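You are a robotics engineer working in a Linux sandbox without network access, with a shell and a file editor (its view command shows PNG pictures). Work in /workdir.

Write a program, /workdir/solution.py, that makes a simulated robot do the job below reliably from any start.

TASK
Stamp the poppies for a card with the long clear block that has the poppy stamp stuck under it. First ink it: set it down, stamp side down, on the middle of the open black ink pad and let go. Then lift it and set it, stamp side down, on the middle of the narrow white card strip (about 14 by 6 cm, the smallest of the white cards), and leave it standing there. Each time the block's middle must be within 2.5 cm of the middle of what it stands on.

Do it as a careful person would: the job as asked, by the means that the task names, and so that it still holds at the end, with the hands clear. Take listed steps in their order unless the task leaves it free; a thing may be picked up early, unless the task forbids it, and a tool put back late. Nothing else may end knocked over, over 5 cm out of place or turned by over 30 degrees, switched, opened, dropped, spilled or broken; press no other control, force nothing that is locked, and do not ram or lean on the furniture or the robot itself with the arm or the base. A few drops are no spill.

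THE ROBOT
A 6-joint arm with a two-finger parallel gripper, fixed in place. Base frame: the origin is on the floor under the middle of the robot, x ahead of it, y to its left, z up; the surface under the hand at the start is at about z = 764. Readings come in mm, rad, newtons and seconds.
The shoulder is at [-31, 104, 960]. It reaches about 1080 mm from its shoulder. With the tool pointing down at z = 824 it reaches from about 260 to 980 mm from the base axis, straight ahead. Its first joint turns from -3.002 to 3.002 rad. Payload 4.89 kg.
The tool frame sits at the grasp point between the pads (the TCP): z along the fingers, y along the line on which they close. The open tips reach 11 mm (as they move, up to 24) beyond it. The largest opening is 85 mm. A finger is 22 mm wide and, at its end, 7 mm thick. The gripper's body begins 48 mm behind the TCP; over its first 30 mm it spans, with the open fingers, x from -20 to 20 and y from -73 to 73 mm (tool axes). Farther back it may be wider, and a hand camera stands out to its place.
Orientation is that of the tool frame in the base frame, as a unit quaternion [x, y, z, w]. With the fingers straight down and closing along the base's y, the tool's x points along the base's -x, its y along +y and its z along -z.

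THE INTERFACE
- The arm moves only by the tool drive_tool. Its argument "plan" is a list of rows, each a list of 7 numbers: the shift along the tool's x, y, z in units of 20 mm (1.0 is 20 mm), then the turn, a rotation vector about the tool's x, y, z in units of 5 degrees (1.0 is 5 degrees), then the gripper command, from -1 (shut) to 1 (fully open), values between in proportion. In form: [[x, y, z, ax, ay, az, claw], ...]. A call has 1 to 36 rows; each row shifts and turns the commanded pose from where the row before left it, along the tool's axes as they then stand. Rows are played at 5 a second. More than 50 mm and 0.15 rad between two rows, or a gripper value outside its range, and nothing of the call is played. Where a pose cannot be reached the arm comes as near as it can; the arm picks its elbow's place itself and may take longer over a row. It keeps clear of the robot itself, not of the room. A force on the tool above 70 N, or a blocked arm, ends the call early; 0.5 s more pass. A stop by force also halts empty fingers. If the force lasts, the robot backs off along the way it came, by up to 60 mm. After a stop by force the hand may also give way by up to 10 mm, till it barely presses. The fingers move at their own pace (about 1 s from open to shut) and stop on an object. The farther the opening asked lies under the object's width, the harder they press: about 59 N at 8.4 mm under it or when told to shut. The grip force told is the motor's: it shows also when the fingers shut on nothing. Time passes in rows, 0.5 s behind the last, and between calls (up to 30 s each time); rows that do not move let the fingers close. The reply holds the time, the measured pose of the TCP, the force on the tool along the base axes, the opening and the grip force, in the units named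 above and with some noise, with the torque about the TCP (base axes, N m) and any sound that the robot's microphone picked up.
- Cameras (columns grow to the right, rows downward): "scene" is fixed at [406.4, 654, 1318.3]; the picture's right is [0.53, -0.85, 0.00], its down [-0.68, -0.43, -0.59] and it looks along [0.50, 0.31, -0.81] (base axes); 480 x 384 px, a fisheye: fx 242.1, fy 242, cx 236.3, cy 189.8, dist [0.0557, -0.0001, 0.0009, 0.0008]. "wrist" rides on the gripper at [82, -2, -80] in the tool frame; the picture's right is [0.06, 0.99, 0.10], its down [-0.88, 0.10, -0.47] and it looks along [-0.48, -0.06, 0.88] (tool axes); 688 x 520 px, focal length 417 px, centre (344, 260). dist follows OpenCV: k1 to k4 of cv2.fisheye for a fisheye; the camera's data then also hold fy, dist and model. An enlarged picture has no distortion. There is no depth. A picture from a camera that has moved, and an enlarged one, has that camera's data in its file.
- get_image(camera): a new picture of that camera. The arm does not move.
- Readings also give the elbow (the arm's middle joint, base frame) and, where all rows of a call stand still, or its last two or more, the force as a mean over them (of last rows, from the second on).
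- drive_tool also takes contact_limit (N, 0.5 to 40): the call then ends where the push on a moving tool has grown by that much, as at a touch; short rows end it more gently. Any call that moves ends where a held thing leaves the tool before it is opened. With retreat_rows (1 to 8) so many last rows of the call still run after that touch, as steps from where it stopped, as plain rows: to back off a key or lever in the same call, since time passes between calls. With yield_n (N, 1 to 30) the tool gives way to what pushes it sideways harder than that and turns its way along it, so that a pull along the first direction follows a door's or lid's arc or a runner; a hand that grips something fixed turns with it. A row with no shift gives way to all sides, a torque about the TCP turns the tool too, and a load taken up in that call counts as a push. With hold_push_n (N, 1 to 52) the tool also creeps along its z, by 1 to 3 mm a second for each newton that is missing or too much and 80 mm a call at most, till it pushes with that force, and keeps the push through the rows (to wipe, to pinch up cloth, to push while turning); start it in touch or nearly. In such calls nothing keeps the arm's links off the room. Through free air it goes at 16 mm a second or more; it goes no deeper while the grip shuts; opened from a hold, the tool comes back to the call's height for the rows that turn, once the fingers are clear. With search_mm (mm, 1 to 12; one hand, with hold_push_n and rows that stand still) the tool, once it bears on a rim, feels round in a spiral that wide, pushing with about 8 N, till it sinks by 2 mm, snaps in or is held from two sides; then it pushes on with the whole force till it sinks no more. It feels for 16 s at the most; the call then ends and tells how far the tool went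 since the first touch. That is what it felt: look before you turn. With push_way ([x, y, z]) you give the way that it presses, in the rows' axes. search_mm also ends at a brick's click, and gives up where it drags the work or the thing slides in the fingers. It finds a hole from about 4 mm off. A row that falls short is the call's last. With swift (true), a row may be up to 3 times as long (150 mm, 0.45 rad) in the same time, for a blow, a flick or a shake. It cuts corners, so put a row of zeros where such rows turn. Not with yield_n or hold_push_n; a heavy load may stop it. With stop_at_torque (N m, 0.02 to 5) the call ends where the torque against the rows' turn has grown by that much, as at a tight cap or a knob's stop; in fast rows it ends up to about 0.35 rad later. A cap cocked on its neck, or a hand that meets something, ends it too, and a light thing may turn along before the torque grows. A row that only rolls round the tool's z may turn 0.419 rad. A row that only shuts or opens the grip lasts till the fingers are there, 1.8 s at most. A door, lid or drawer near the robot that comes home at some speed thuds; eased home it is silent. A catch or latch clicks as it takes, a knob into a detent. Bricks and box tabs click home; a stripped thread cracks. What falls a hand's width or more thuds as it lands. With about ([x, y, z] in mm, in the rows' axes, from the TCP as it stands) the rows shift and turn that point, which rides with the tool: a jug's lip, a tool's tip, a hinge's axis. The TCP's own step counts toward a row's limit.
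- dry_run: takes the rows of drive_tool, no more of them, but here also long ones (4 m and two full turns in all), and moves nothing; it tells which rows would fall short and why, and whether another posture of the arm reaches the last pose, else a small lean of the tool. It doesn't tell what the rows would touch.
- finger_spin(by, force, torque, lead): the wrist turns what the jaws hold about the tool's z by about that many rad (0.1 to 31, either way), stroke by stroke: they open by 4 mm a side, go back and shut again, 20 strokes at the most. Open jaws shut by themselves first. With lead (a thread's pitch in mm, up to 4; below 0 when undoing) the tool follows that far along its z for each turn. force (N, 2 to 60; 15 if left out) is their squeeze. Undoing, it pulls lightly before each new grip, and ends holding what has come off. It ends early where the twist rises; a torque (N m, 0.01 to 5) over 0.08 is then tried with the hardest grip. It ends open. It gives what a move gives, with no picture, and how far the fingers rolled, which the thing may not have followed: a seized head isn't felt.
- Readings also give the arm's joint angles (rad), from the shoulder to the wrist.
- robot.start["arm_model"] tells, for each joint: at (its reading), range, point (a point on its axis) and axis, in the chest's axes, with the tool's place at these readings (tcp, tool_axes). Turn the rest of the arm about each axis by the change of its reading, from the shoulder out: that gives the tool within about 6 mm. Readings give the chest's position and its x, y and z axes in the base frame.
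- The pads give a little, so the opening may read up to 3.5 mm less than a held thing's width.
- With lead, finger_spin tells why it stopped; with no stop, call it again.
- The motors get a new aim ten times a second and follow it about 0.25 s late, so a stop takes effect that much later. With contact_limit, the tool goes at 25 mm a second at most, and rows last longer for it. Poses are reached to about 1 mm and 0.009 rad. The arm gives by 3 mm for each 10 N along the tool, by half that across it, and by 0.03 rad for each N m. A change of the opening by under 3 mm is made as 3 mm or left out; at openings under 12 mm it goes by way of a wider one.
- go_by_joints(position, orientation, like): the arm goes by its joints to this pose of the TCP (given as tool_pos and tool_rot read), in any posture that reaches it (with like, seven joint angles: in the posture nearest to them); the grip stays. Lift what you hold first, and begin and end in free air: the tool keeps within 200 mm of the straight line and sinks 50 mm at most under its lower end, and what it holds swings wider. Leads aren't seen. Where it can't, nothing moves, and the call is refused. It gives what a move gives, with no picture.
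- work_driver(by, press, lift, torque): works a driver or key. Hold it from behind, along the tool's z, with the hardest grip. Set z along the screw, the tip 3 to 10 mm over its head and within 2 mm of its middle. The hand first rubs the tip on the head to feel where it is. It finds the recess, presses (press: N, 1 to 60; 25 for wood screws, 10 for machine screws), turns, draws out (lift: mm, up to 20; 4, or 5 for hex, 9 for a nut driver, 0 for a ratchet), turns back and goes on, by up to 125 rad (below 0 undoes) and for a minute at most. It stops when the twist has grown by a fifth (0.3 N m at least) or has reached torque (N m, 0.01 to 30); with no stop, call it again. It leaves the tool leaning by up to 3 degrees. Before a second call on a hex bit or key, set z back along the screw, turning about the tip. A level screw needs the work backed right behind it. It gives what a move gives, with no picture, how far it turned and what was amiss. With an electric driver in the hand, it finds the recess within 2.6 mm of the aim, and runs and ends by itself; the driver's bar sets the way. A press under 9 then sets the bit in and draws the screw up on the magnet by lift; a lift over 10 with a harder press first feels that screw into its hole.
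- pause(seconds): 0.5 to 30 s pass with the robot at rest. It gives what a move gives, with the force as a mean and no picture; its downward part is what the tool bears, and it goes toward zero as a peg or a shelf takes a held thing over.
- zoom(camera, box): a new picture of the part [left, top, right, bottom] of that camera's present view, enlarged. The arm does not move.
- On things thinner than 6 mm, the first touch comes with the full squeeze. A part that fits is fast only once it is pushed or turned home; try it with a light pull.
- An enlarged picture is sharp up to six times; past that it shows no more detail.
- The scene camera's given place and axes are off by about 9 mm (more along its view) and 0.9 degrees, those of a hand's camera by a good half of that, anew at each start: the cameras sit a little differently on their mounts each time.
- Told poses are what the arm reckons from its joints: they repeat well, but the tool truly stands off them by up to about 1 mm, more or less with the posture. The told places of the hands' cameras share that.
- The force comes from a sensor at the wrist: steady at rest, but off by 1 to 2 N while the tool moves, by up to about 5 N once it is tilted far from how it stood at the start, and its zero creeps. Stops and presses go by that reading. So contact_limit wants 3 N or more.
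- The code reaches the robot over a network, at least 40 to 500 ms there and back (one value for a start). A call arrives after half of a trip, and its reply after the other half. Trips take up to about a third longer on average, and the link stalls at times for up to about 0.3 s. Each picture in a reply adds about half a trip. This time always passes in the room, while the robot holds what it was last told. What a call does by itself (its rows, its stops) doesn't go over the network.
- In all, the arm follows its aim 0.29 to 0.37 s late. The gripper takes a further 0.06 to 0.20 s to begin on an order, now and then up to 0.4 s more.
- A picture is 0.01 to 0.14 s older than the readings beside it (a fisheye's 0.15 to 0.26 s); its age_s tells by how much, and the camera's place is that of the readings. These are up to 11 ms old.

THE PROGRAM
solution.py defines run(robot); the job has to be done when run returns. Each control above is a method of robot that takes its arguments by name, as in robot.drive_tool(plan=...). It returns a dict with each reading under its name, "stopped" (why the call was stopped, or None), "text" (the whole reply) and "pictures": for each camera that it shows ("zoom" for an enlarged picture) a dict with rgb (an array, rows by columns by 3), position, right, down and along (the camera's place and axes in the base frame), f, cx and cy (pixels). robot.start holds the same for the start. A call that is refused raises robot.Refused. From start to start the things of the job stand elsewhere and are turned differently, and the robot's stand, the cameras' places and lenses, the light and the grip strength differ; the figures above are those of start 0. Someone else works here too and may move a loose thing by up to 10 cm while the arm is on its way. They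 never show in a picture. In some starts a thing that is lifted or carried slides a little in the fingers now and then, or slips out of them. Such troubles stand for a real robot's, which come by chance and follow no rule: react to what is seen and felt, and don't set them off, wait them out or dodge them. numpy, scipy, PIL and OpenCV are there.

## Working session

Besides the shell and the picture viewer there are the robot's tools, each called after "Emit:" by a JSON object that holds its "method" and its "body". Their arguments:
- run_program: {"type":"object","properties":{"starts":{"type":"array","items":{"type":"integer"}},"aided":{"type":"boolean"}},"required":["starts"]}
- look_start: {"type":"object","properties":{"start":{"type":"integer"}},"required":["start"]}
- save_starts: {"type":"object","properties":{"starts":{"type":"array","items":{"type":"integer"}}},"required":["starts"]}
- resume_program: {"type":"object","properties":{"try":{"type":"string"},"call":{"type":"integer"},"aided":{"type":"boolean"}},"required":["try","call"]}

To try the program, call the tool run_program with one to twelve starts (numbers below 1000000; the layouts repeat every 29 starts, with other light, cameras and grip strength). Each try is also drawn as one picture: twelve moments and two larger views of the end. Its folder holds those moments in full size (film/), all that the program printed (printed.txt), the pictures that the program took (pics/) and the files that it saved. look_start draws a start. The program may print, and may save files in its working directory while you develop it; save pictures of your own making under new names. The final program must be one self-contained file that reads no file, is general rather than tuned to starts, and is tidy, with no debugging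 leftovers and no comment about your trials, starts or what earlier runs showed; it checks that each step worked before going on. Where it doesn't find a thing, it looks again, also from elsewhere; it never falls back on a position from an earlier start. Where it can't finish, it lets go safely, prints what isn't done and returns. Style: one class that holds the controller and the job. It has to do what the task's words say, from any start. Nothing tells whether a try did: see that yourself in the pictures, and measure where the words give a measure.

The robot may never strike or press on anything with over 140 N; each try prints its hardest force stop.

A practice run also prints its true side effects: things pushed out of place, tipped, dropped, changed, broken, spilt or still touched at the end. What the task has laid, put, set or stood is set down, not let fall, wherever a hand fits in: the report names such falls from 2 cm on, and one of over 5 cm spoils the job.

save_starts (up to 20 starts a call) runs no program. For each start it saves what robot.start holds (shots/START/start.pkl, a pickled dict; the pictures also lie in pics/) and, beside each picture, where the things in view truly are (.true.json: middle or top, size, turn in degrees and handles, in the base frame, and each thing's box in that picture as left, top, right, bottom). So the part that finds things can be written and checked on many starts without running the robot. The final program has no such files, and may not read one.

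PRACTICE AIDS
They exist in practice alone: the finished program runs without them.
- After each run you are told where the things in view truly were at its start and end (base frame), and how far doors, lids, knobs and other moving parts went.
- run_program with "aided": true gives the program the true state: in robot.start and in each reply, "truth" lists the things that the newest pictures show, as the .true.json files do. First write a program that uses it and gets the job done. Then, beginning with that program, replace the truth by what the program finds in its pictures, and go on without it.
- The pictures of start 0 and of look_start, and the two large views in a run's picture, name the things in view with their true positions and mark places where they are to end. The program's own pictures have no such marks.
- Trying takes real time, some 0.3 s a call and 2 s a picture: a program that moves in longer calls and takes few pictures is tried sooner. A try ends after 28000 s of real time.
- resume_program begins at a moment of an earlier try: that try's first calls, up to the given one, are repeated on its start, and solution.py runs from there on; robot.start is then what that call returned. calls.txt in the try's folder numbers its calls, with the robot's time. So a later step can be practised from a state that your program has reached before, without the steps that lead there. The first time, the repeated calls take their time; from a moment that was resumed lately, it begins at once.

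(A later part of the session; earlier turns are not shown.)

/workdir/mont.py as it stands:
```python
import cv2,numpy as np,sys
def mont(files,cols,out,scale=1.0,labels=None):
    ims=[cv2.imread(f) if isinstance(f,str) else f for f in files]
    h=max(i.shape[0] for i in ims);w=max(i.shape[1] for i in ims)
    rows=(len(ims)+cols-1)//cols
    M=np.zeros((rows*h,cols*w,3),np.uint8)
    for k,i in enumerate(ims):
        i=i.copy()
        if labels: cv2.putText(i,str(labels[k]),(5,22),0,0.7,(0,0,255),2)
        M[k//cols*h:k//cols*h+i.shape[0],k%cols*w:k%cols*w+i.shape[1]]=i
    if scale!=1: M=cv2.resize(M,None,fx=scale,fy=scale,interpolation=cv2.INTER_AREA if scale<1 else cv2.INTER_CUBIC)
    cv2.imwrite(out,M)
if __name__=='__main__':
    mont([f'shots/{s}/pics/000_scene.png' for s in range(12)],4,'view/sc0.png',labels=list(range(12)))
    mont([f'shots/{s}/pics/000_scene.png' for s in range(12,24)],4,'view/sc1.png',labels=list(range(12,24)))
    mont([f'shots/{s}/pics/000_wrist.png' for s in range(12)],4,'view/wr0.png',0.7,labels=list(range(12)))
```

Emit:
{"method": "run_program", "body": {"starts": [7,0], "aided": true}}

```text
start 7: the program ran to its end; ended at 23 s after 20 calls; force stops 0; side effects: long block lies mostly off the cloth; picture: runs/003_start7/film.png
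truly, at the start (base frame, mm): long acrylic block middle [557.0, 406.0, 762.0], turned -35.0 degrees; black ink pad middle [336.0, 576.0, 763.0], turned 58.0 degrees; white card strip middle [322.0, 748.0, 756.0], its own corners [[251.0, 773.0, 756.0], [355.0, 680.0, 756.0], [393.0, 722.0, 756.0], [289.0, 816.0, 757.0]], 100% lying open; grid paper middle [310.0, 737.0, 754.0], its own corners [[55.0, 771.0, 754.0], [383.0, 490.0, 754.0], [565.0, 702.0, 754.0], [237.0, 983.0, 754.0]], 100% lying open; folded white card base middle [303.0, 767.0, 755.0], its own corners [[217.0, 773.0, 756.0], [322.0, 682.0, 756.0], [322.0, 682.0, 754.0], [217.0, 773.0, 754.0]], 52% lying open; black cutting mat middle [354.0, 781.0, 752.0], turned -41.0 degrees; poppy field cling stamp middle [557.0, 404.0, 753.0], turned 145.0 degrees; black ink pad lid middle [652.0, 582.0, 757.0], turned -39.0 degrees
truly, at the end (base frame, mm): long acrylic block middle [557.0, 406.0, 762.0], turned -35.0 degrees; black ink pad middle [336.0, 576.0, 763.0], turned 58.0 degrees; white card strip middle [322.0, 748.0, 756.0], its own corners [[251.0, 773.0, 756.0], [355.0, 680.0, 756.0], [393.0, 722.0, 756.0], [289.0, 816.0, 757.0]], 100% lying open; poppy field cling stamp middle [557.0, 404.0, 753.0], turned 145.0 degrees; black ink pad lid middle [652.0, 582.0, 757.0], turned -39.0 degrees; stamp scrub pad middle [705.0, 270.0, 758.0], turned -47.0 degrees; sponge middle [793.0, 417.0, 767.0]; stamp cleaner spray trigger middle [766.0, 166.0, 931.0], turned to -0.0 degrees (shut 0.0, open 20.0); red ink pad lid middle [733.0, 673.0, 765.0], turned -41.0 degrees; stamp cleaner spray middle [795.0, 176.0, 863.0], turned 19.0 degrees; green ink pad lid middle [800.0, 621.0, 765.0], turned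 -43.0 degrees; blue ink pad lid middle [879.0, 565.0, 765.0], turned -43.0 degrees; grid paper middle [310.0, 737.0, 754.0], its own corners [[55.0, 771.0, 754.0], [383.0, 490.0, 754.0], [565.0, 702.0, 754.0], [237.0, 983.0, 754.0]], 100% lying open; red marker middle [820.0, 726.0, 756.0], turned -48.0 degrees; black cutting mat middle [354.0, 781.0, 752.0], turned -41.0 degrees; heat tool middle [984.0, 496.0, 776.0], turned 81.0 degrees
truly, parts that move: stamp cleaner spray trigger turns from 0 (shut) to 20 (open) degrees: -0 at the start, -0 to -0 on the way, -0 at the end; poppy stamp case lid turns from 0 (shut) to 184 (open) degrees: -0 at the start, -0 to -0 on the way, -0 at the end
['long acrylic block', 'black ink pad', 'white card strip', 'grid paper', 'folded white card base', 'black cutting mat', 'poppy field cling stamp', 'black ink pad lid']
move [ 476.  240. 1130.] err [ 0.3 -0.1 -0.3] [0.22 0.06 0.2 ] None [] 3.0
survey30 ['stopped', 'text', 'taken', 'truth', 'pictures'] ['wrist']
move [ 335.  393. 1130.] err [-0.7 -0.7  1.4] [-0.41  0.04 -0.28] None [] 5.6
survey55 ['stopped', 'text', 'taken', 'truth', 'pictures'] ['wrist']
t: 5.6
tool_pos: [334.6, 392.5, 1131.4]
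tool_rot: [-0.464, 0.886, 0.003, -0.002]
ft_force: [0.1, -0.7, -0.1]
mean force: [-0.22, 0.06, -0.13]
wrist_torque: [0.15, 0.01, -0.02]
gripper_width: 85.1
grasp_force: 0.0
joint angles: [0.674, -0.075, 0.0, 1.672, 1.595, 1.564, -0.291]
elbow: [30.8, -15.0, 1384.0]
joints allow a turn about the tool's z of: [3.316, -2.618]
chest position: [0.1, 0.1, 959.9]
chest axes: [[1.0, 0.0, 0.0], [0.0, 1.0, 0.0], [0.0, 0.0, 1.0]]
surveyzoom ['stopped', 'text', '2.99 times; it has an f, cx and cy of its own', 'truth', 'pictures'] ['zoom']
move [304. 698. 976.] err [ 1.3  0.9 -0.5] [ 0.48 -0.08  0.07] None [] 9.1
strip220 ['stopped', 'text', 'taken', 'truth', 'pictures'] ['wrist']
stripzoom ['stopped', 'text', '2.00 times; it has an f, cx and cy of its own', 'truth', 'pictures'] ['zoom']
move [322. 749. 856.] err [ 0.2 -0.   0.1] [ 0.16 -0.03  0.07] None [] 11.6
strip100 ['stopped', 'text', 'taken', 'truth', 'pictures'] ['wrist']
move [313. 528. 983.] err [ 0.1 -0.5 -0.6] [-0.22  0.13 -0.03] None [] 14.4
pad220 ['stopped', 'text', 'taken', 'truth', 'pictures'] ['wrist']
padzoom ['stopped', 'text', '2.00 times; it has an f, cx and cy of its own', 'truth', 'pictures'] ['zoom']
move [336. 577. 863.] err [0.2 0.1 0.2] [-0.22  0.13 -0.03] None [] 16.9
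pad100 ['stopped', 'text', 'taken', 'truth', 'pictures'] ['wrist']
move [516. 372. 982.] err [-1.  -0.4  0.6] [ 0.05 -0.47  0.2 ] None [] 20.0
block220 ['stopped', 'text', 'taken', 'truth', 'pictures'] ['wrist']
blockzoom ['stopped', 'text', '2.00 times; it has an f, cx and cy of its own', 'truth', 'pictures'] ['zoom']
move [558. 407. 862.] err [-0.1  0.5 -0.7] [-0.12  0.32 -0.27] None [] 22.5
block100 ['stopped', 'text', 'taken', 'truth', 'pictures'] ['wrist']

start 0: the program ran to its end; ended at 27 s after 20 calls; force stops 0; side effects: long block lies mostly off the cloth; picture: runs/003_start0/film.png
truly, at the start (base frame, mm): long acrylic block middle [574.0, 425.0, 775.0], turned -33.0 degrees; black ink pad middle [496.0, 752.0, 776.0], turned 153.0 degrees; white card strip middle [330.0, 760.0, 769.0], its own corners [[258.0, 783.0, 769.0], [365.0, 693.0, 769.0], [401.0, 737.0, 769.0], [295.0, 827.0, 770.0]], 100% lying open; poppy field cling stamp middle [574.0, 423.0, 766.0], turned 147.0 degrees; grid paper middle [318.0, 749.0, 767.0], its own corners [[62.0, 776.0, 767.0], [397.0, 504.0, 767.0], [573.0, 721.0, 767.0], [238.0, 993.0, 767.0]], 100% lying open; folded white card base middle [310.0, 778.0, 768.0], its own corners [[224.0, 783.0, 769.0], [332.0, 694.0, 769.0], [332.0, 694.0, 767.0], [223.0, 783.0, 767.0]], 52% lying open; black cutting mat middle [360.0, 794.0, 765.0], turned -39.0 degrees
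truly, at the end (base frame, mm): long acrylic block middle [574.0, 425.0, 775.0], turned -33.0 degrees; black ink pad middle [496.0, 752.0, 776.0], turned 153.0 degrees; white card strip middle [330.0, 760.0, 769.0], its own corners [[258.0, 783.0, 769.0], [365.0, 693.0, 769.0], [401.0, 737.0, 769.0], [295.0, 827.0, 770.0]], 100% lying open; poppy field cling stamp middle [574.0, 423.0, 766.0], turned 147.0 degrees; stamp scrub pad middle [726.0, 302.0, 771.0], turned -42.0 degrees; black ink pad lid middle [667.0, 600.0, 770.0], turned -40.0 degrees; sponge middle [784.0, 460.0, 780.0]; red ink pad lid middle [744.0, 699.0, 778.0], turned -36.0 degrees; stamp cleaner spray middle [818.0, 202.0, 876.0], turned 21.0 degrees; green ink pad lid middle [817.0, 648.0, 778.0], turned -35.0 degrees; green ink pad middle [817.0, 648.0, 773.0], turned -35.0 degrees; blue ink pad lid middle [892.0, 605.0, 778.0], turned -43.0 degrees; blue ink pad middle [892.0, 605.0, 773.0], turned -43.0 degrees; grid paper middle [318.0, 749.0, 767.0], its own corners [[62.0, 776.0, 767.0], [397.0, 504.0, 767.0], [573.0, 721.0, 767.0], [238.0, 993.0, 767.0]], 100% lying open; red marker middle [849.0, 737.0, 769.0], turned -36.0 degrees; red marker cap middle [892.0, 706.0, 769.0], turned -36.0 degrees
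truly, parts that move: stamp cleaner spray trigger turns from 0 (shut) to 20 (open) degrees: -0 at the start, -0 to -0 on the way, -0 at the end; poppy stamp case lid turns from 0 (shut) to 184 (open) degrees: -0 at the start, -0 to -0 on the way, -0 at the end
['long acrylic block', 'black ink pad', 'white card strip', 'poppy field cling stamp', 'grid paper', 'folded white card base', 'black cutting mat']
move [ 476.  240. 1130.] err [0.1 0.1 0.5] [ 0.06 -0.22 -0.13] None [] 2.6
survey30 ['stopped', 'text', 'taken', 'truth', 'pictures'] ['wrist']
move [ 335.  393. 1130.] err [-0.7  0.3 -0.1] [-0.1  -0.05  0.23] None [] 5.7
survey55 ['stopped', 'text', 'taken', 'truth', 'pictures'] ['wrist']
t: 5.7
tool_pos: [334.6, 393.5, 1129.9]
tool_rot: [-0.46, 0.888, 0.001, 0.0]
ft_force: [0.6, -0.1, 0.0]
mean force: [0.11, 0.62, -0.03]
wrist_torque: [0.0, 0.1, 0.0]
gripper_width: 85.0
grasp_force: 0.1
joint angles: [0.677, -0.073, 0.0, 1.674, 1.6, 1.569, -0.278]
elbow: [31.0, -14.0, 1384.3]
joints allow a turn about the tool's z of: [3.316, -2.618]
chest position: [-0.1, -0.0, 960.0]
chest axes: [[1.0, 0.0, 0.0], [0.0, 1.0, 0.0], [0.0, 0.0, 1.0]]
surveyzoom ['stopped', 'text', '2.99 times; it has an f, cx and cy of its own', 'truth', 'pictures'] ['zoom']
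move [312. 710. 989.] err [-0.8 -0.1 -0.7] [-0.01  0.41  0.07] None [] 9.9
strip220 ['stopped', 'text', 'taken', 'truth', 'pictures'] ['wrist']
stripzoom ['stopped', 'text', '2.00 times; it has an f, cx and cy of its own', 'truth', 'pictures'] ['zoom']
move [330. 761. 869.] err [0.2 0.7 0.2] [-0.19 -0.13  0.07] None [] 13.0
strip100 ['stopped', 'text', 'taken', 'truth', 'pictures'] ['wrist']
move [469. 706. 996.] err [-0.4  0.3  0.6] [ 0.02 -0.26 -0.36] None [] 15.9
pad220 ['stopped', 'text', 'taken', 'truth', 'pictures'] ['wrist']
padzoom ['stopped', 'text', '2.00 times; it has an f, cx and cy of its own', 'truth', 'pictures'] ['zoom']
move [497. 753. 876.] err [-0.3  0.  -0.1] [ 0.06 -0.1  -0.26] None [] 19.2
pad100 ['stopped', 'text', 'taken', 'truth', 'pictures'] ['wrist']
move [533. 391. 995.] err [-1.4 -0.1  0.9] [0.14 0.29 0.07] None [] 23.1
block220 ['stopped', 'text', 'taken', 'truth', 'pictures'] ['wrist']
blockzoom ['stopped', 'text', '2.00 times; it has an f, cx and cy of its own', 'truth', 'pictures'] ['zoom']
move [575. 426. 875.] err [ 0.2  0.3 -0.4] [-0.07 -0.15  0.07] None [] 26.1
block100 ['stopped', 'text', 'taken', 'truth', 'pictures'] ['wrist']
```

```bash
cd /workdir; ls runs runs/003_start7 runs/003_start7/pics; cat runs/003_start7/calls.txt; python3 -c "
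from mont import mont
import glob
for s in (7,0):
    f=sorted(glob.glob(f'runs/003_start{s}/pics/*.png'));f=[x for x in f if 'scene' not in x][-12:]
    mont(f,4,f'view/ex{s}.png',0.7,labels=[x.split('/')[-1] for x in f])
"
```

```text
runs:
003_start0
003_start7

runs/003_start7:
calls.txt
film
film.png
log.pkl
pics
printed.txt
solution.py

runs/003_start7/pics:
000_scene.json
000_scene.png
000_wrist.json
000_wrist.png
002_wrist.json
002_wrist.png
005_wrist.json
005_wrist.png
006_zoom.json
006_zoom.png
008_wrist.json
008_wrist.png
009_zoom.json
009_zoom.png
012_wrist.json
012_wrist.png
014_wrist.json
014_wrist.png
015_zoom.json
015_zoom.png
018_wrist.json
018_wrist.png
020_wrist.json
020_wrist.png
021_zoom.json
021_zoom.png
024_wrist.json
024_wrist.png
1 3.0 s drive_tool
2 3.1 s get_image
3 5.6 s drive_tool
4 5.8 s get_image
5 6.0 s zoom
6 9.1 s drive_tool
7 9.3 s get_image
8 9.5 s zoom
9 11.6 s drive_tool
10 11.8 s get_image
11 14.4 s drive_tool
12 14.6 s get_image
13 14.8 s zoom
14 16.9 s drive_tool
15 17.1 s get_image
16 20.0 s drive_tool
17 20.1 s get_image
18 20.4 s zoom
19 22.5 s drive_tool
20 22.6 s get_image
```

View /workdir/view/ex7.png

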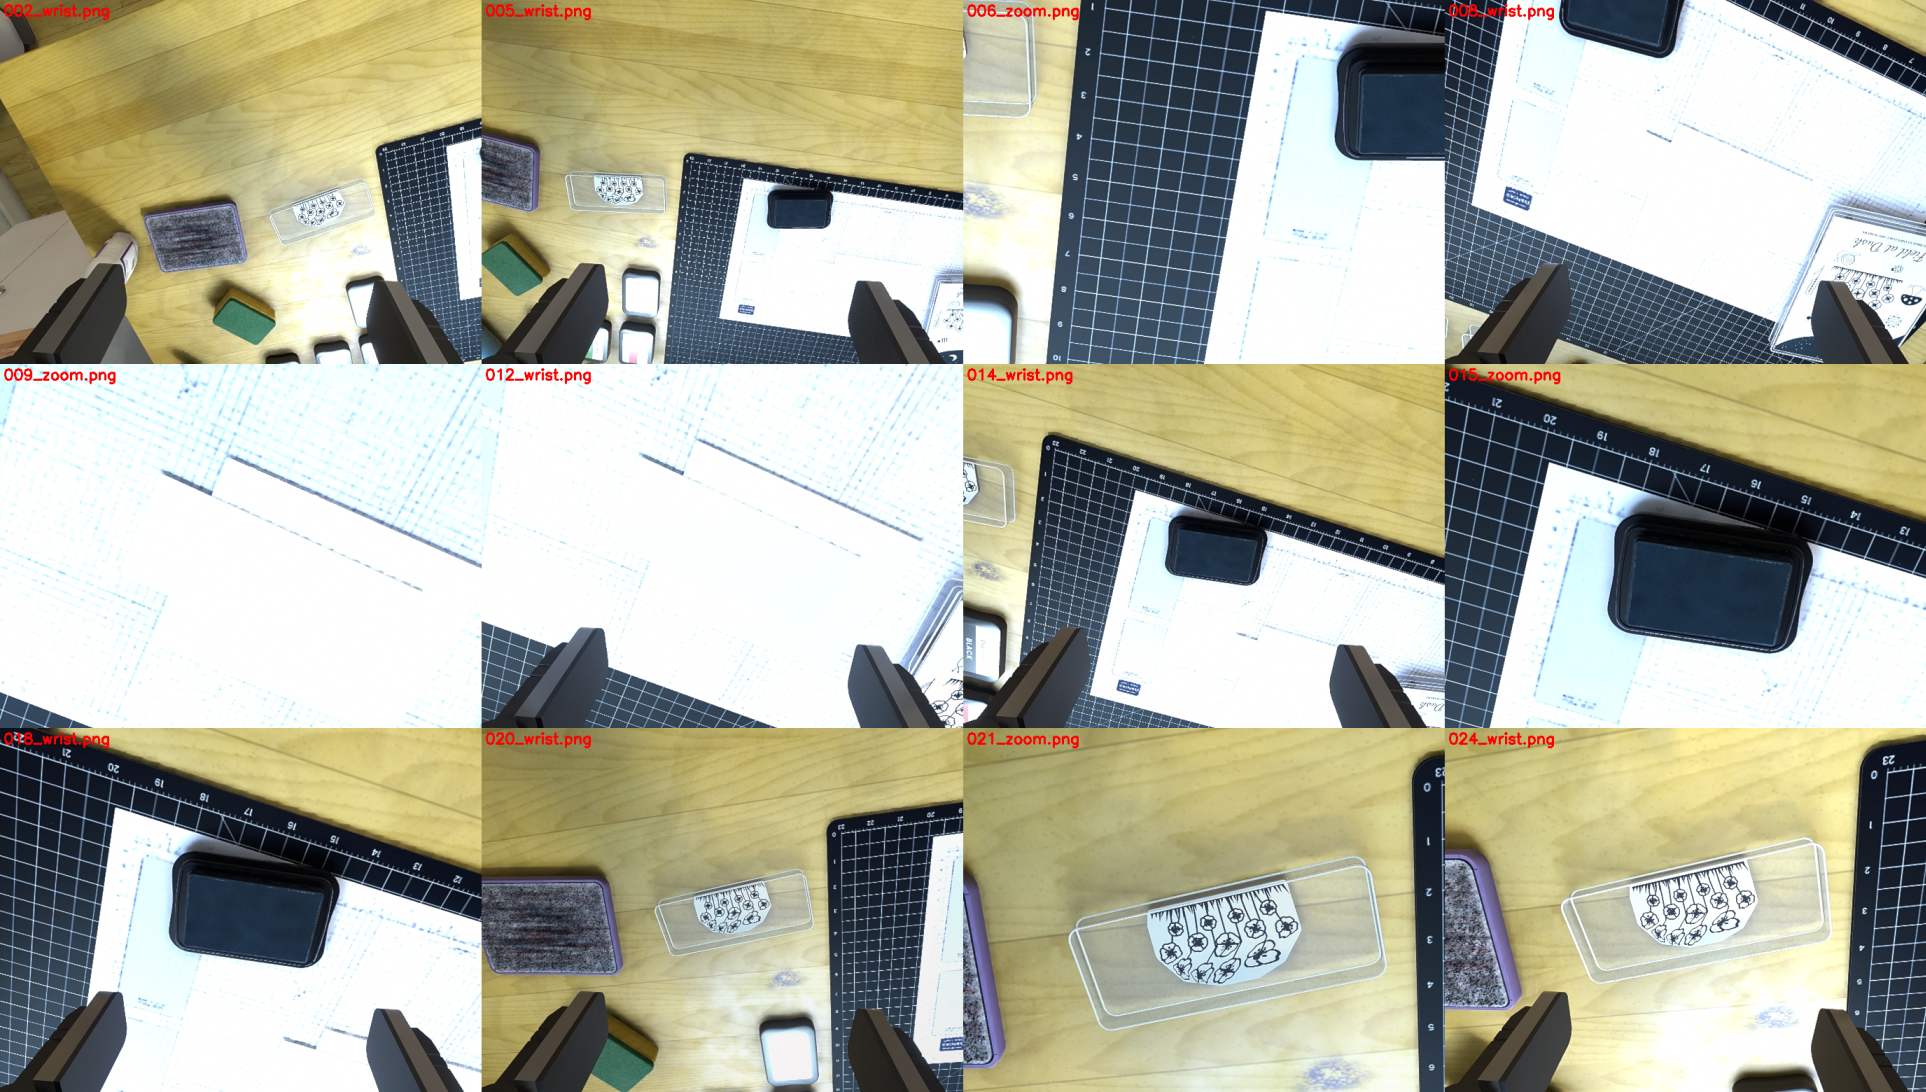

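View /workdir/view/ex0.png

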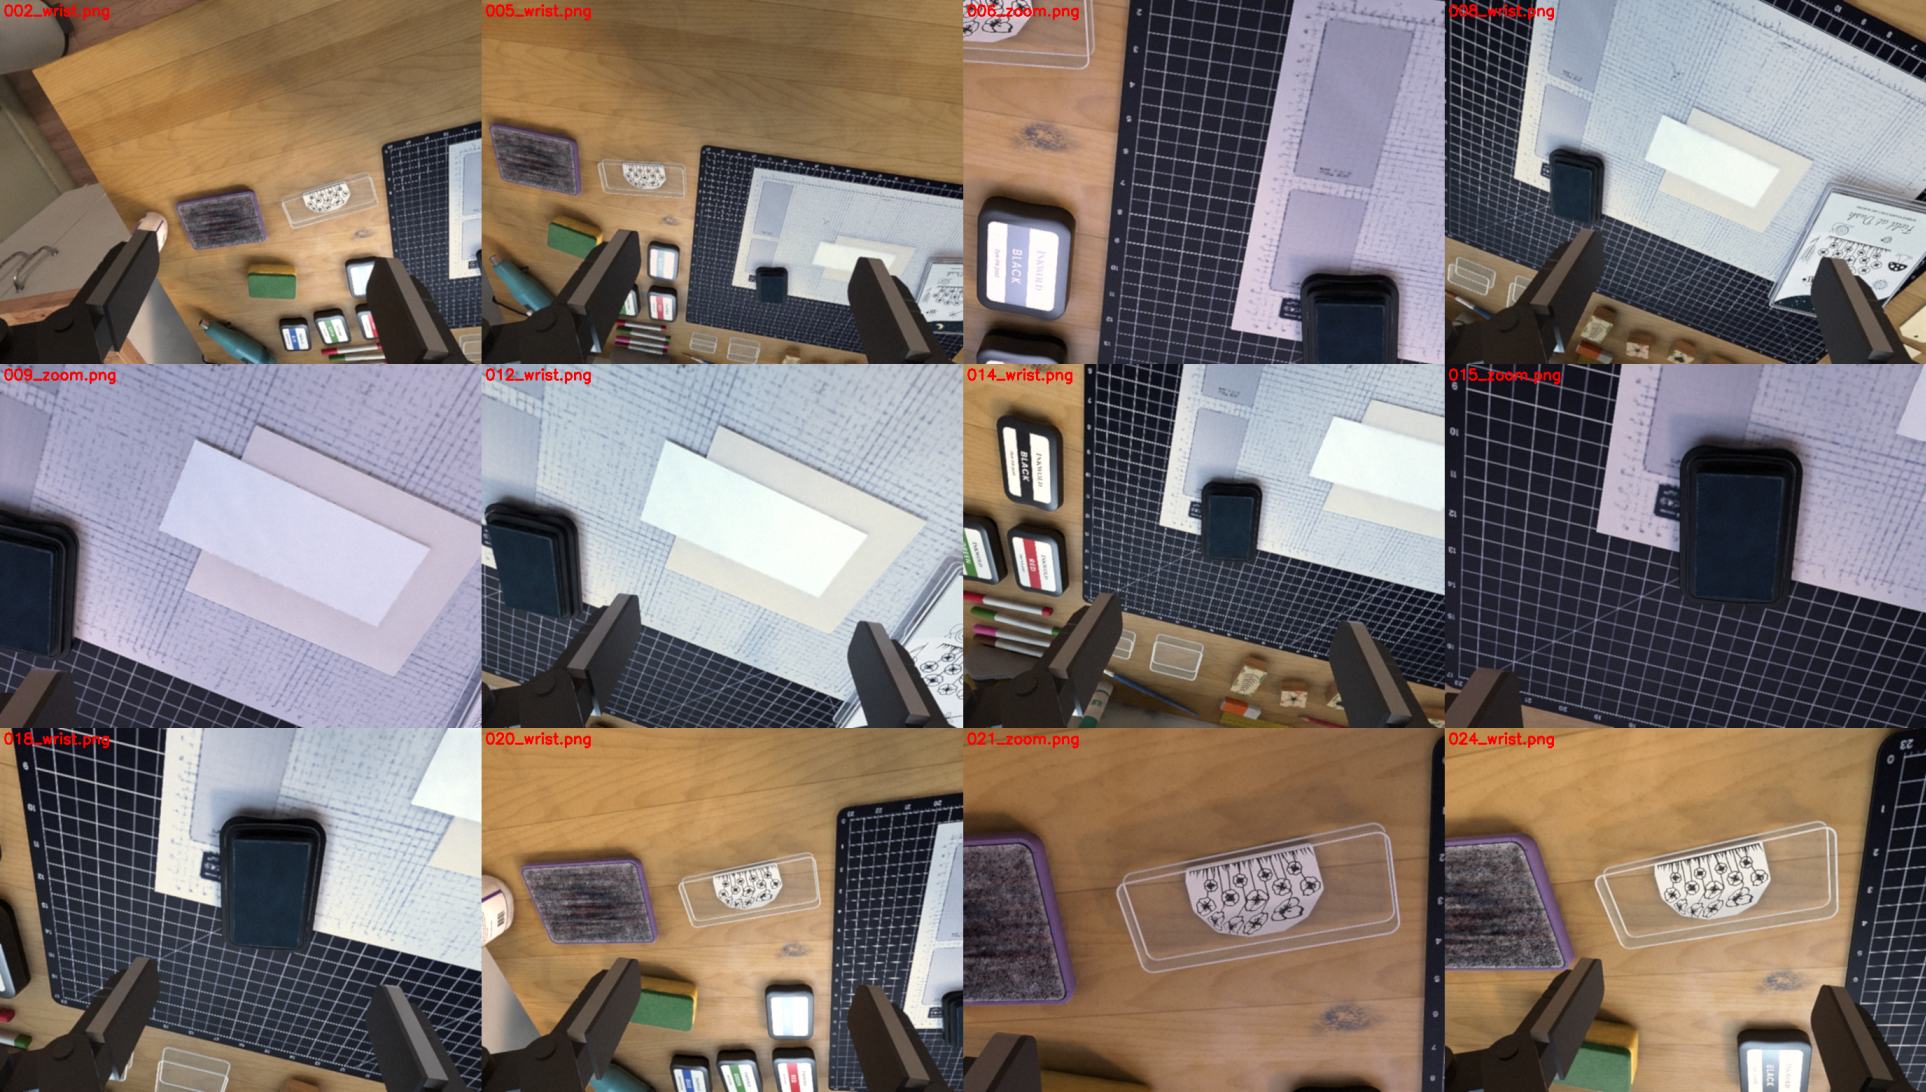

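```bash
cd /workdir; python3 -c "
import cv2,numpy as np
from mont import mont
o=[]
for f in ('009_zoom','012_wrist','008_wrist'):
    i=cv2.imread(f'runs/003_start7/pics/{f}.png').astype(float)
    print(i.shape)
    o.append(np.clip(255-(255-i)*12,0,255).astype(np.uint8))
for f in ('009_zoom','012_wrist','008_wrist'):
    i=cv2.imread(f'runs/003_start7/pics/{f}.png').astype(float)
    o.append(np.clip(255-(255-cv2.GaussianBlur(i,(0,0),2))*60,0,255).astype(np.uint8))
mont(o,3,'view/a.png',0.9)
mont([f'shots/{s}/pics/000_wrist.png' for s in range(12,29)],5,'view/wr1.png',0.55,labels=list(range(12,29)))
"; cat runs/003_start7/pics/009_zoom.json runs/003_start7/pics/008_wrist.json
```

```text
(520, 688, 3)
(520, 688, 3)
(520, 688, 3)
{"position": [275.7, 625.0, 1056.2], "right": [-0.9506, 0.3027, -0.0682], "down": [0.2534, 0.8841, 0.3925], "along": [0.1791, 0.3559, -0.9172], "f": 942.7, "cx": 344.0, "cy": 300.0, "age_s": 0.045}{"position": [275.7, 625.0, 1056.3], "right": [-0.9506, 0.3027, -0.0682], "down": [0.2534, 0.8841, 0.3925], "along": [0.1792, 0.3558, -0.9172], "f": 471.3, "cx": 344.0, "cy": 260.0, "age_s": 0.037}
```

View /workdir/view/a.png

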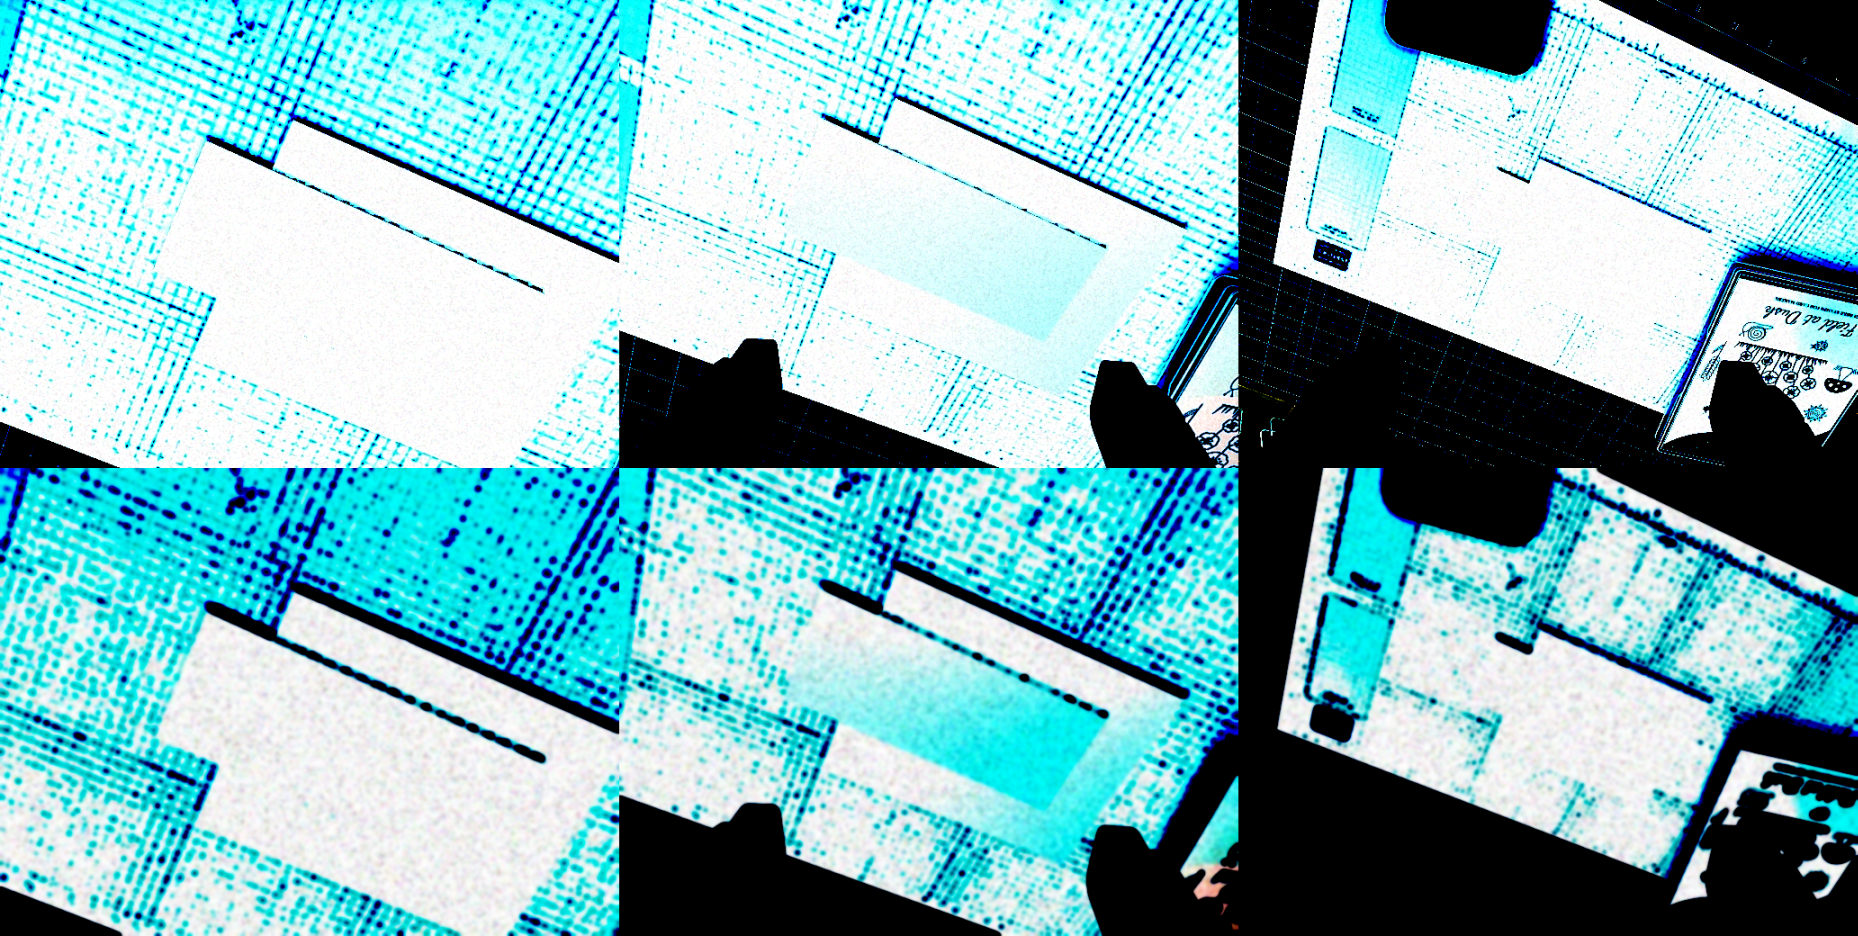

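View /workdir/view/wr1.png

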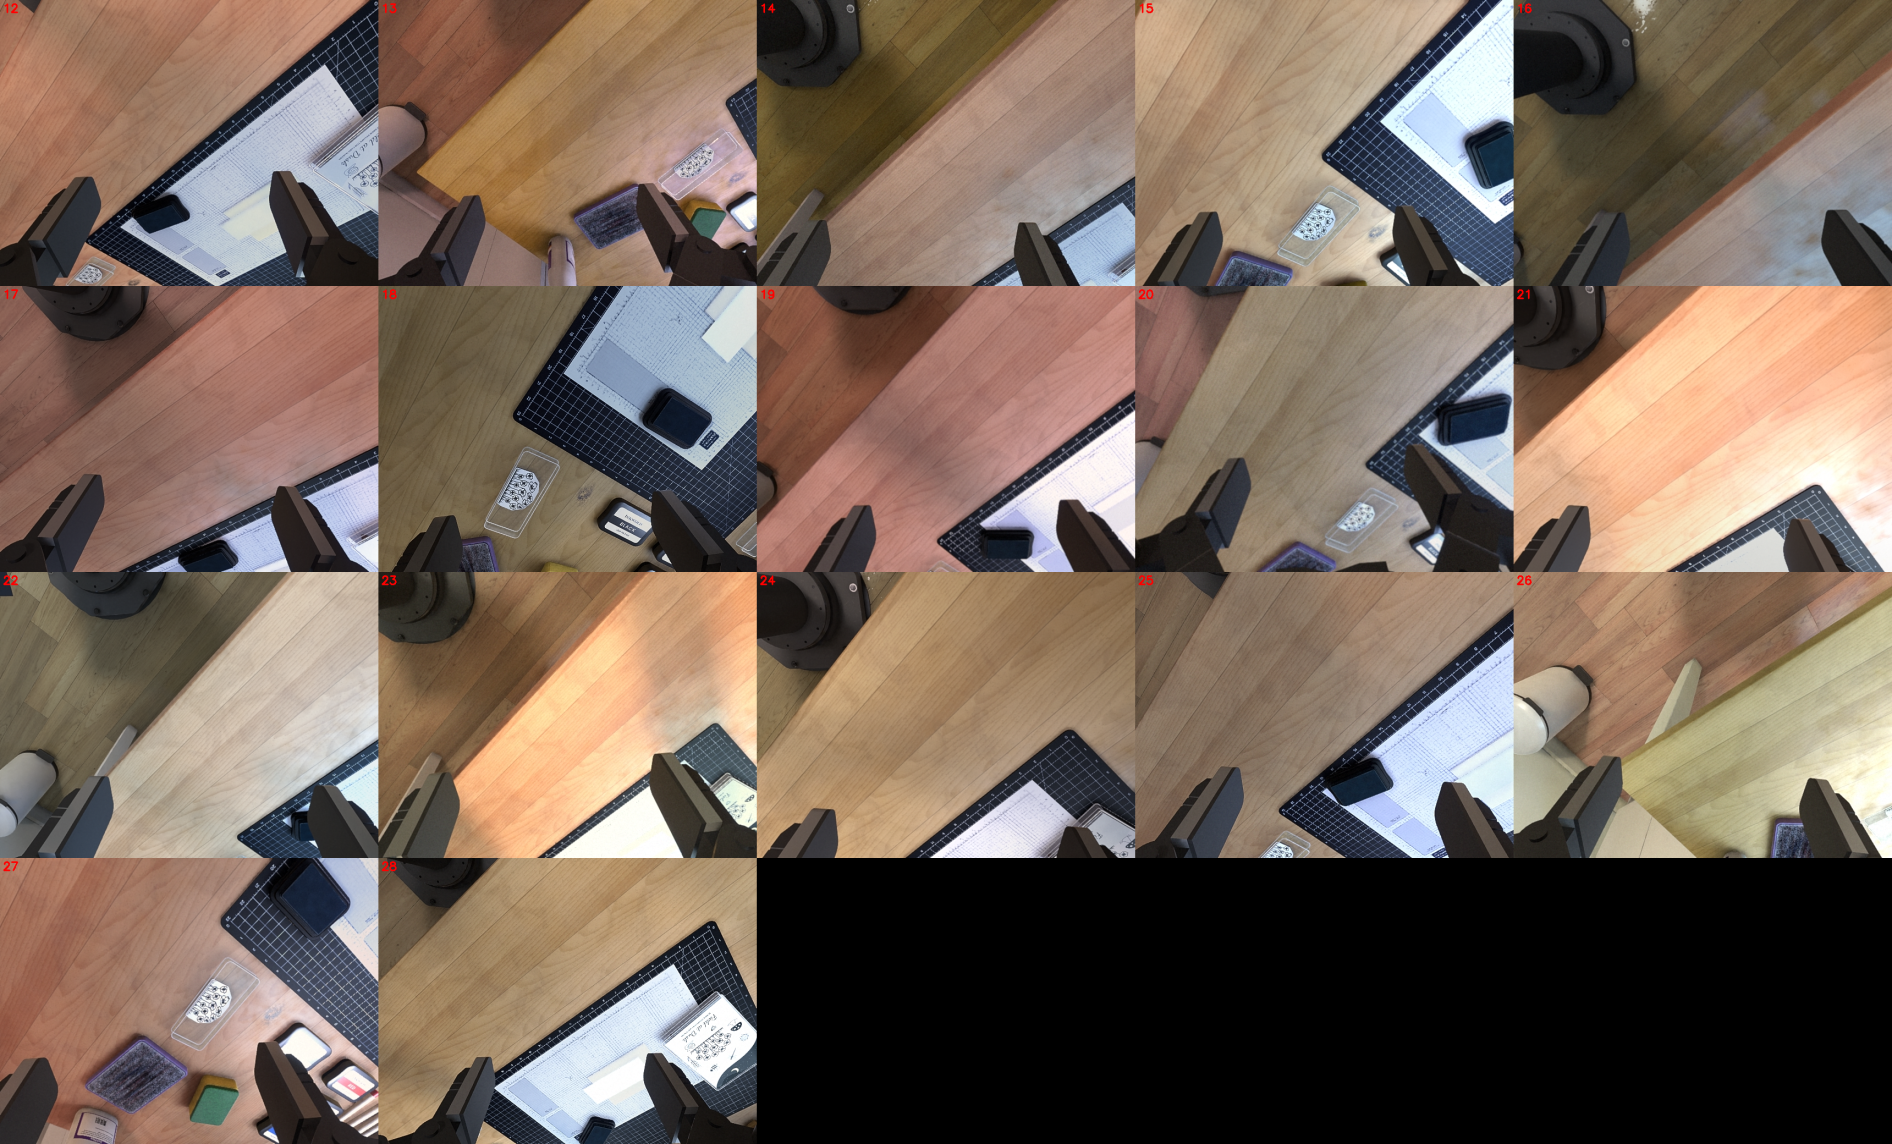

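```bash
cd /workdir; df -h . | tail -1; free -g | head -2; python3 -c "
import pickle,numpy as np
from scipy.spatial.transform import Rotation as R
for s in range(29):
    d=pickle.load(open(f'shots/{s}/start.pkl','rb'));w=d['pictures']['wrist'];M=R.from_quat(d['tool_rot']).as_matrix()
    print(s,np.round(M.T@(w['position']-d['tool_pos'])),np.round(M.T@w['along'],2),np.round(M.T@w['right'],2),w['f'],w['rgb'].shape,w.get('dist'),d['chest position'],np.round(d['joint angles'],2))
"
```

```text
/dev/vda        252G  1.5G   80G   2% /
               total        used        free      shared  buff/cache   available
Mem:               3           0           3           0           0           3
0 [ 81.  -1. -80.] [-0.48 -0.06  0.88] [0.06 0.99 0.1 ] 417.0 (520, 688, 3) None [-0.1, -0.0, 960.0] [0.72 0.   0.   1.99 2.   1.57 0.72]
1 [ 79.   5. -77.] [-0.39  0.01  0.92] [0.02 1.   0.  ] 436.4 (520, 688, 3) None [-0.0, -0.1, 960.1] [ 0.27 -0.05  0.    1.89  1.84  1.57  0.27]
2 [ 78.  -6. -76.] [-0.48  0.03  0.88] [ 0.04  1.   -0.01] 459.5 (520, 688, 3) None [0.0, -0.0, 960.1] [ 0.62 -0.16  0.    2.07  1.92  1.57  0.61]
3 [ 82.  -5. -76.] [-0.38 -0.03  0.93] [0.04 1.   0.05] 493.5 (520, 688, 3) None [-0.1, 0.1, 960.0] [0.11 0.04 0.   1.88 1.93 1.57 0.11]
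4 [ 74.  -2. -75.] [-0.45 -0.03  0.89] [0.08 0.99 0.07] 410.2 (520, 688, 3) None [0.0, -0.0, 959.9] [1.21 0.05 0.   1.73 1.78 1.57 1.21]
5 [ 76.  -6. -80.] [-0.38 -0.05  0.92] [-0.04  1.    0.04] 464.5 (520, 688, 3) None [-0.0, -0.1, 960.2] [0.32 0.11 0.   1.68 1.78 1.57 0.32]
6 [ 80.  -5. -77.] [-0.37  0.03  0.93] [0.1  0.99 0.  ] 444.7 (520, 688, 3) None [0.2, -0.1, 960.0] [0.53 0.24 0.   1.75 1.99 1.57 0.53]
7 [ 79.   3. -81.] [-0.39 -0.04  0.92] [0.03 1.   0.06] 471.3 (520, 688, 3) None [0.1, 0.1, 959.9] [0.9  0.27 0.   1.6  1.87 1.57 0.9 ]
8 [ 76.   5. -78.] [-0.38  0.04  0.92] [ 0.07  1.   -0.02] 492.8 (520, 688, 3) None [-0.1, -0.1, 960.1] [0.58 0.28 0.   1.67 1.95 1.57 0.59]
9 [ 83.   5. -76.] [-0.38 -0.02  0.92] [0.08 1.   0.05] 425.9 (520, 688, 3) None [-0.1, -0.1, 960.1] [0.85 0.17 0.   1.86 2.03 1.57 0.85]
10 [ 81.   0. -80.] [-0.44 -0.06  0.9 ] [0.   1.   0.07] 470.9 (520, 688, 3) None [0.1, -0.1, 960.1] [ 0.23 -0.08  0.    1.98  1.89  1.57  0.23]
11 [ 80.   0. -79.] [-0.42  0.05  0.91] [ 0.02  1.   -0.04] 480.4 (520, 688, 3) None [-0.1, -0.0, 960.0] [0.74 0.08 0.   1.78 1.86 1.57 0.74]
12 [ 77.   3. -82.] [-0.49 -0.06  0.87] [-0.06  1.    0.03] 417.0 (520, 688, 3) None [0.0, 0.0, 960.0] [0.88 0.21 0.   1.77 1.97 1.57 0.88]
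13 [ 78.   3. -74.] [-0.43  0.02  0.9 ] [-0.06  1.   -0.05] 408.3 (520, 688, 3) None [-0.0, 0.2, 960.1] [-0.12  0.12  0.    1.73  1.85  1.57 -0.12]
14 [ 78.   4. -76.] [-0.4   0.04  0.91] [ 0.03  1.   -0.03] 499.5 (520, 688, 3) None [-0.1, 0.0, 960.2] [1.29 0.04 0.   1.83 1.87 1.57 1.28]
15 [ 83.   1. -80.] [-0.42  0.04  0.91] [ 0.    1.   -0.05] 458.9 (520, 688, 3) None [0.0, -0.0, 960.0] [0.62 0.05 0.   1.92 1.96 1.57 0.62]
16 [ 74.   0. -76.] [-0.37 -0.03  0.93] [-0.03  1.    0.02] 460.3 (520, 688, 3) None [-0.0, -0.0, 959.9] [1.35 0.13 0.   1.91 2.05 1.57 1.35]
17 [ 77.  -5. -79.] [-0.43  0.    0.9 ] [0.06 1.   0.03] 414.9 (520, 688, 3) None [-0.2, 0.0, 960.0] [0.93 0.   0.   2.07 2.07 1.57 0.93]
18 [ 76.  -0. -75.] [-0.36  0.07  0.93] [-0.07  0.99 -0.11] 470.0 (520, 688, 3) None [0.0, 0.0, 960.3] [0.45 0.22 0.   1.6  1.82 1.57 0.45]
19 [ 77.  -3. -79.] [-0.36 -0.06  0.93] [-0.07  1.    0.04] 457.2 (520, 688, 3) None [-0.0, -0.1, 959.8] [0.52 0.02 0.   1.8  1.82 1.57 0.52]
20 [ 72.   5. -76.] [-0.47 -0.    0.88] [-0.07  1.   -0.03] 398.0 (520, 688, 3) None [0.1, -0.2, 960.1] [0.57 0.07 0.   1.98 2.04 1.57 0.56]
21 [ 82.  -1. -75.] [-0.41  0.06  0.91] [ 0.09  1.   -0.03] 485.9 (520, 688, 3) None [-0.0, -0.1, 960.2] [1.32 0.22 0.   1.81 2.04 1.57 1.32]
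22 [ 78.  -3. -76.] [-0.42 -0.06  0.91] [-0.01  1.    0.06] 451.4 (520, 688, 3) None [0.1, -0.2, 960.0] [ 0.83 -0.13  0.    1.99  1.86  1.57  0.83]
23 [ 75.   2. -80.] [-0.49  0.06  0.87] [-0.04  1.   -0.09] 471.4 (520, 688, 3) None [0.1, 0.2, 960.0] [ 1.25 -0.02  0.    1.85  1.83  1.57  1.25]
24 [ 80.  -2. -77.] [-0.38 -0.    0.93] [0.06 1.   0.03] 494.0 (520, 688, 3) None [0.1, -0.1, 959.9] [1.37 0.17 0.   1.76 1.93 1.57 1.37]
25 [ 83.  -1. -81.] [-0.45 -0.07  0.89] [0.02 1.   0.08] 468.9 (520, 688, 3) None [0.0, 0.0, 960.1] [ 0.87 -0.05  0.    1.96  1.91  1.57  0.87]
26 [ 77.  -3. -80.] [-0.44 -0.02  0.9 ] [0.08 0.99 0.06] 459.2 (520, 688, 3) None [-0.1, -0.0, 960.1] [-0.34 -0.22  0.    2.1   1.88  1.57 -0.34]
27 [ 73.   6. -76.] [-0.5   0.05  0.87] [-0.04  1.   -0.08] 467.5 (520, 688, 3) None [-0.1, -0.0, 959.9] [0.44 0.24 0.   1.61 1.85 1.57 0.44]
28 [ 76.  -6. -81.] [-0.42  0.02  0.91] [-0.    1.   -0.03] 402.9 (520, 688, 3) None [-0.0, -0.1, 960.1] [0.88 0.06 0.   1.76 1.82 1.57 0.88]
```

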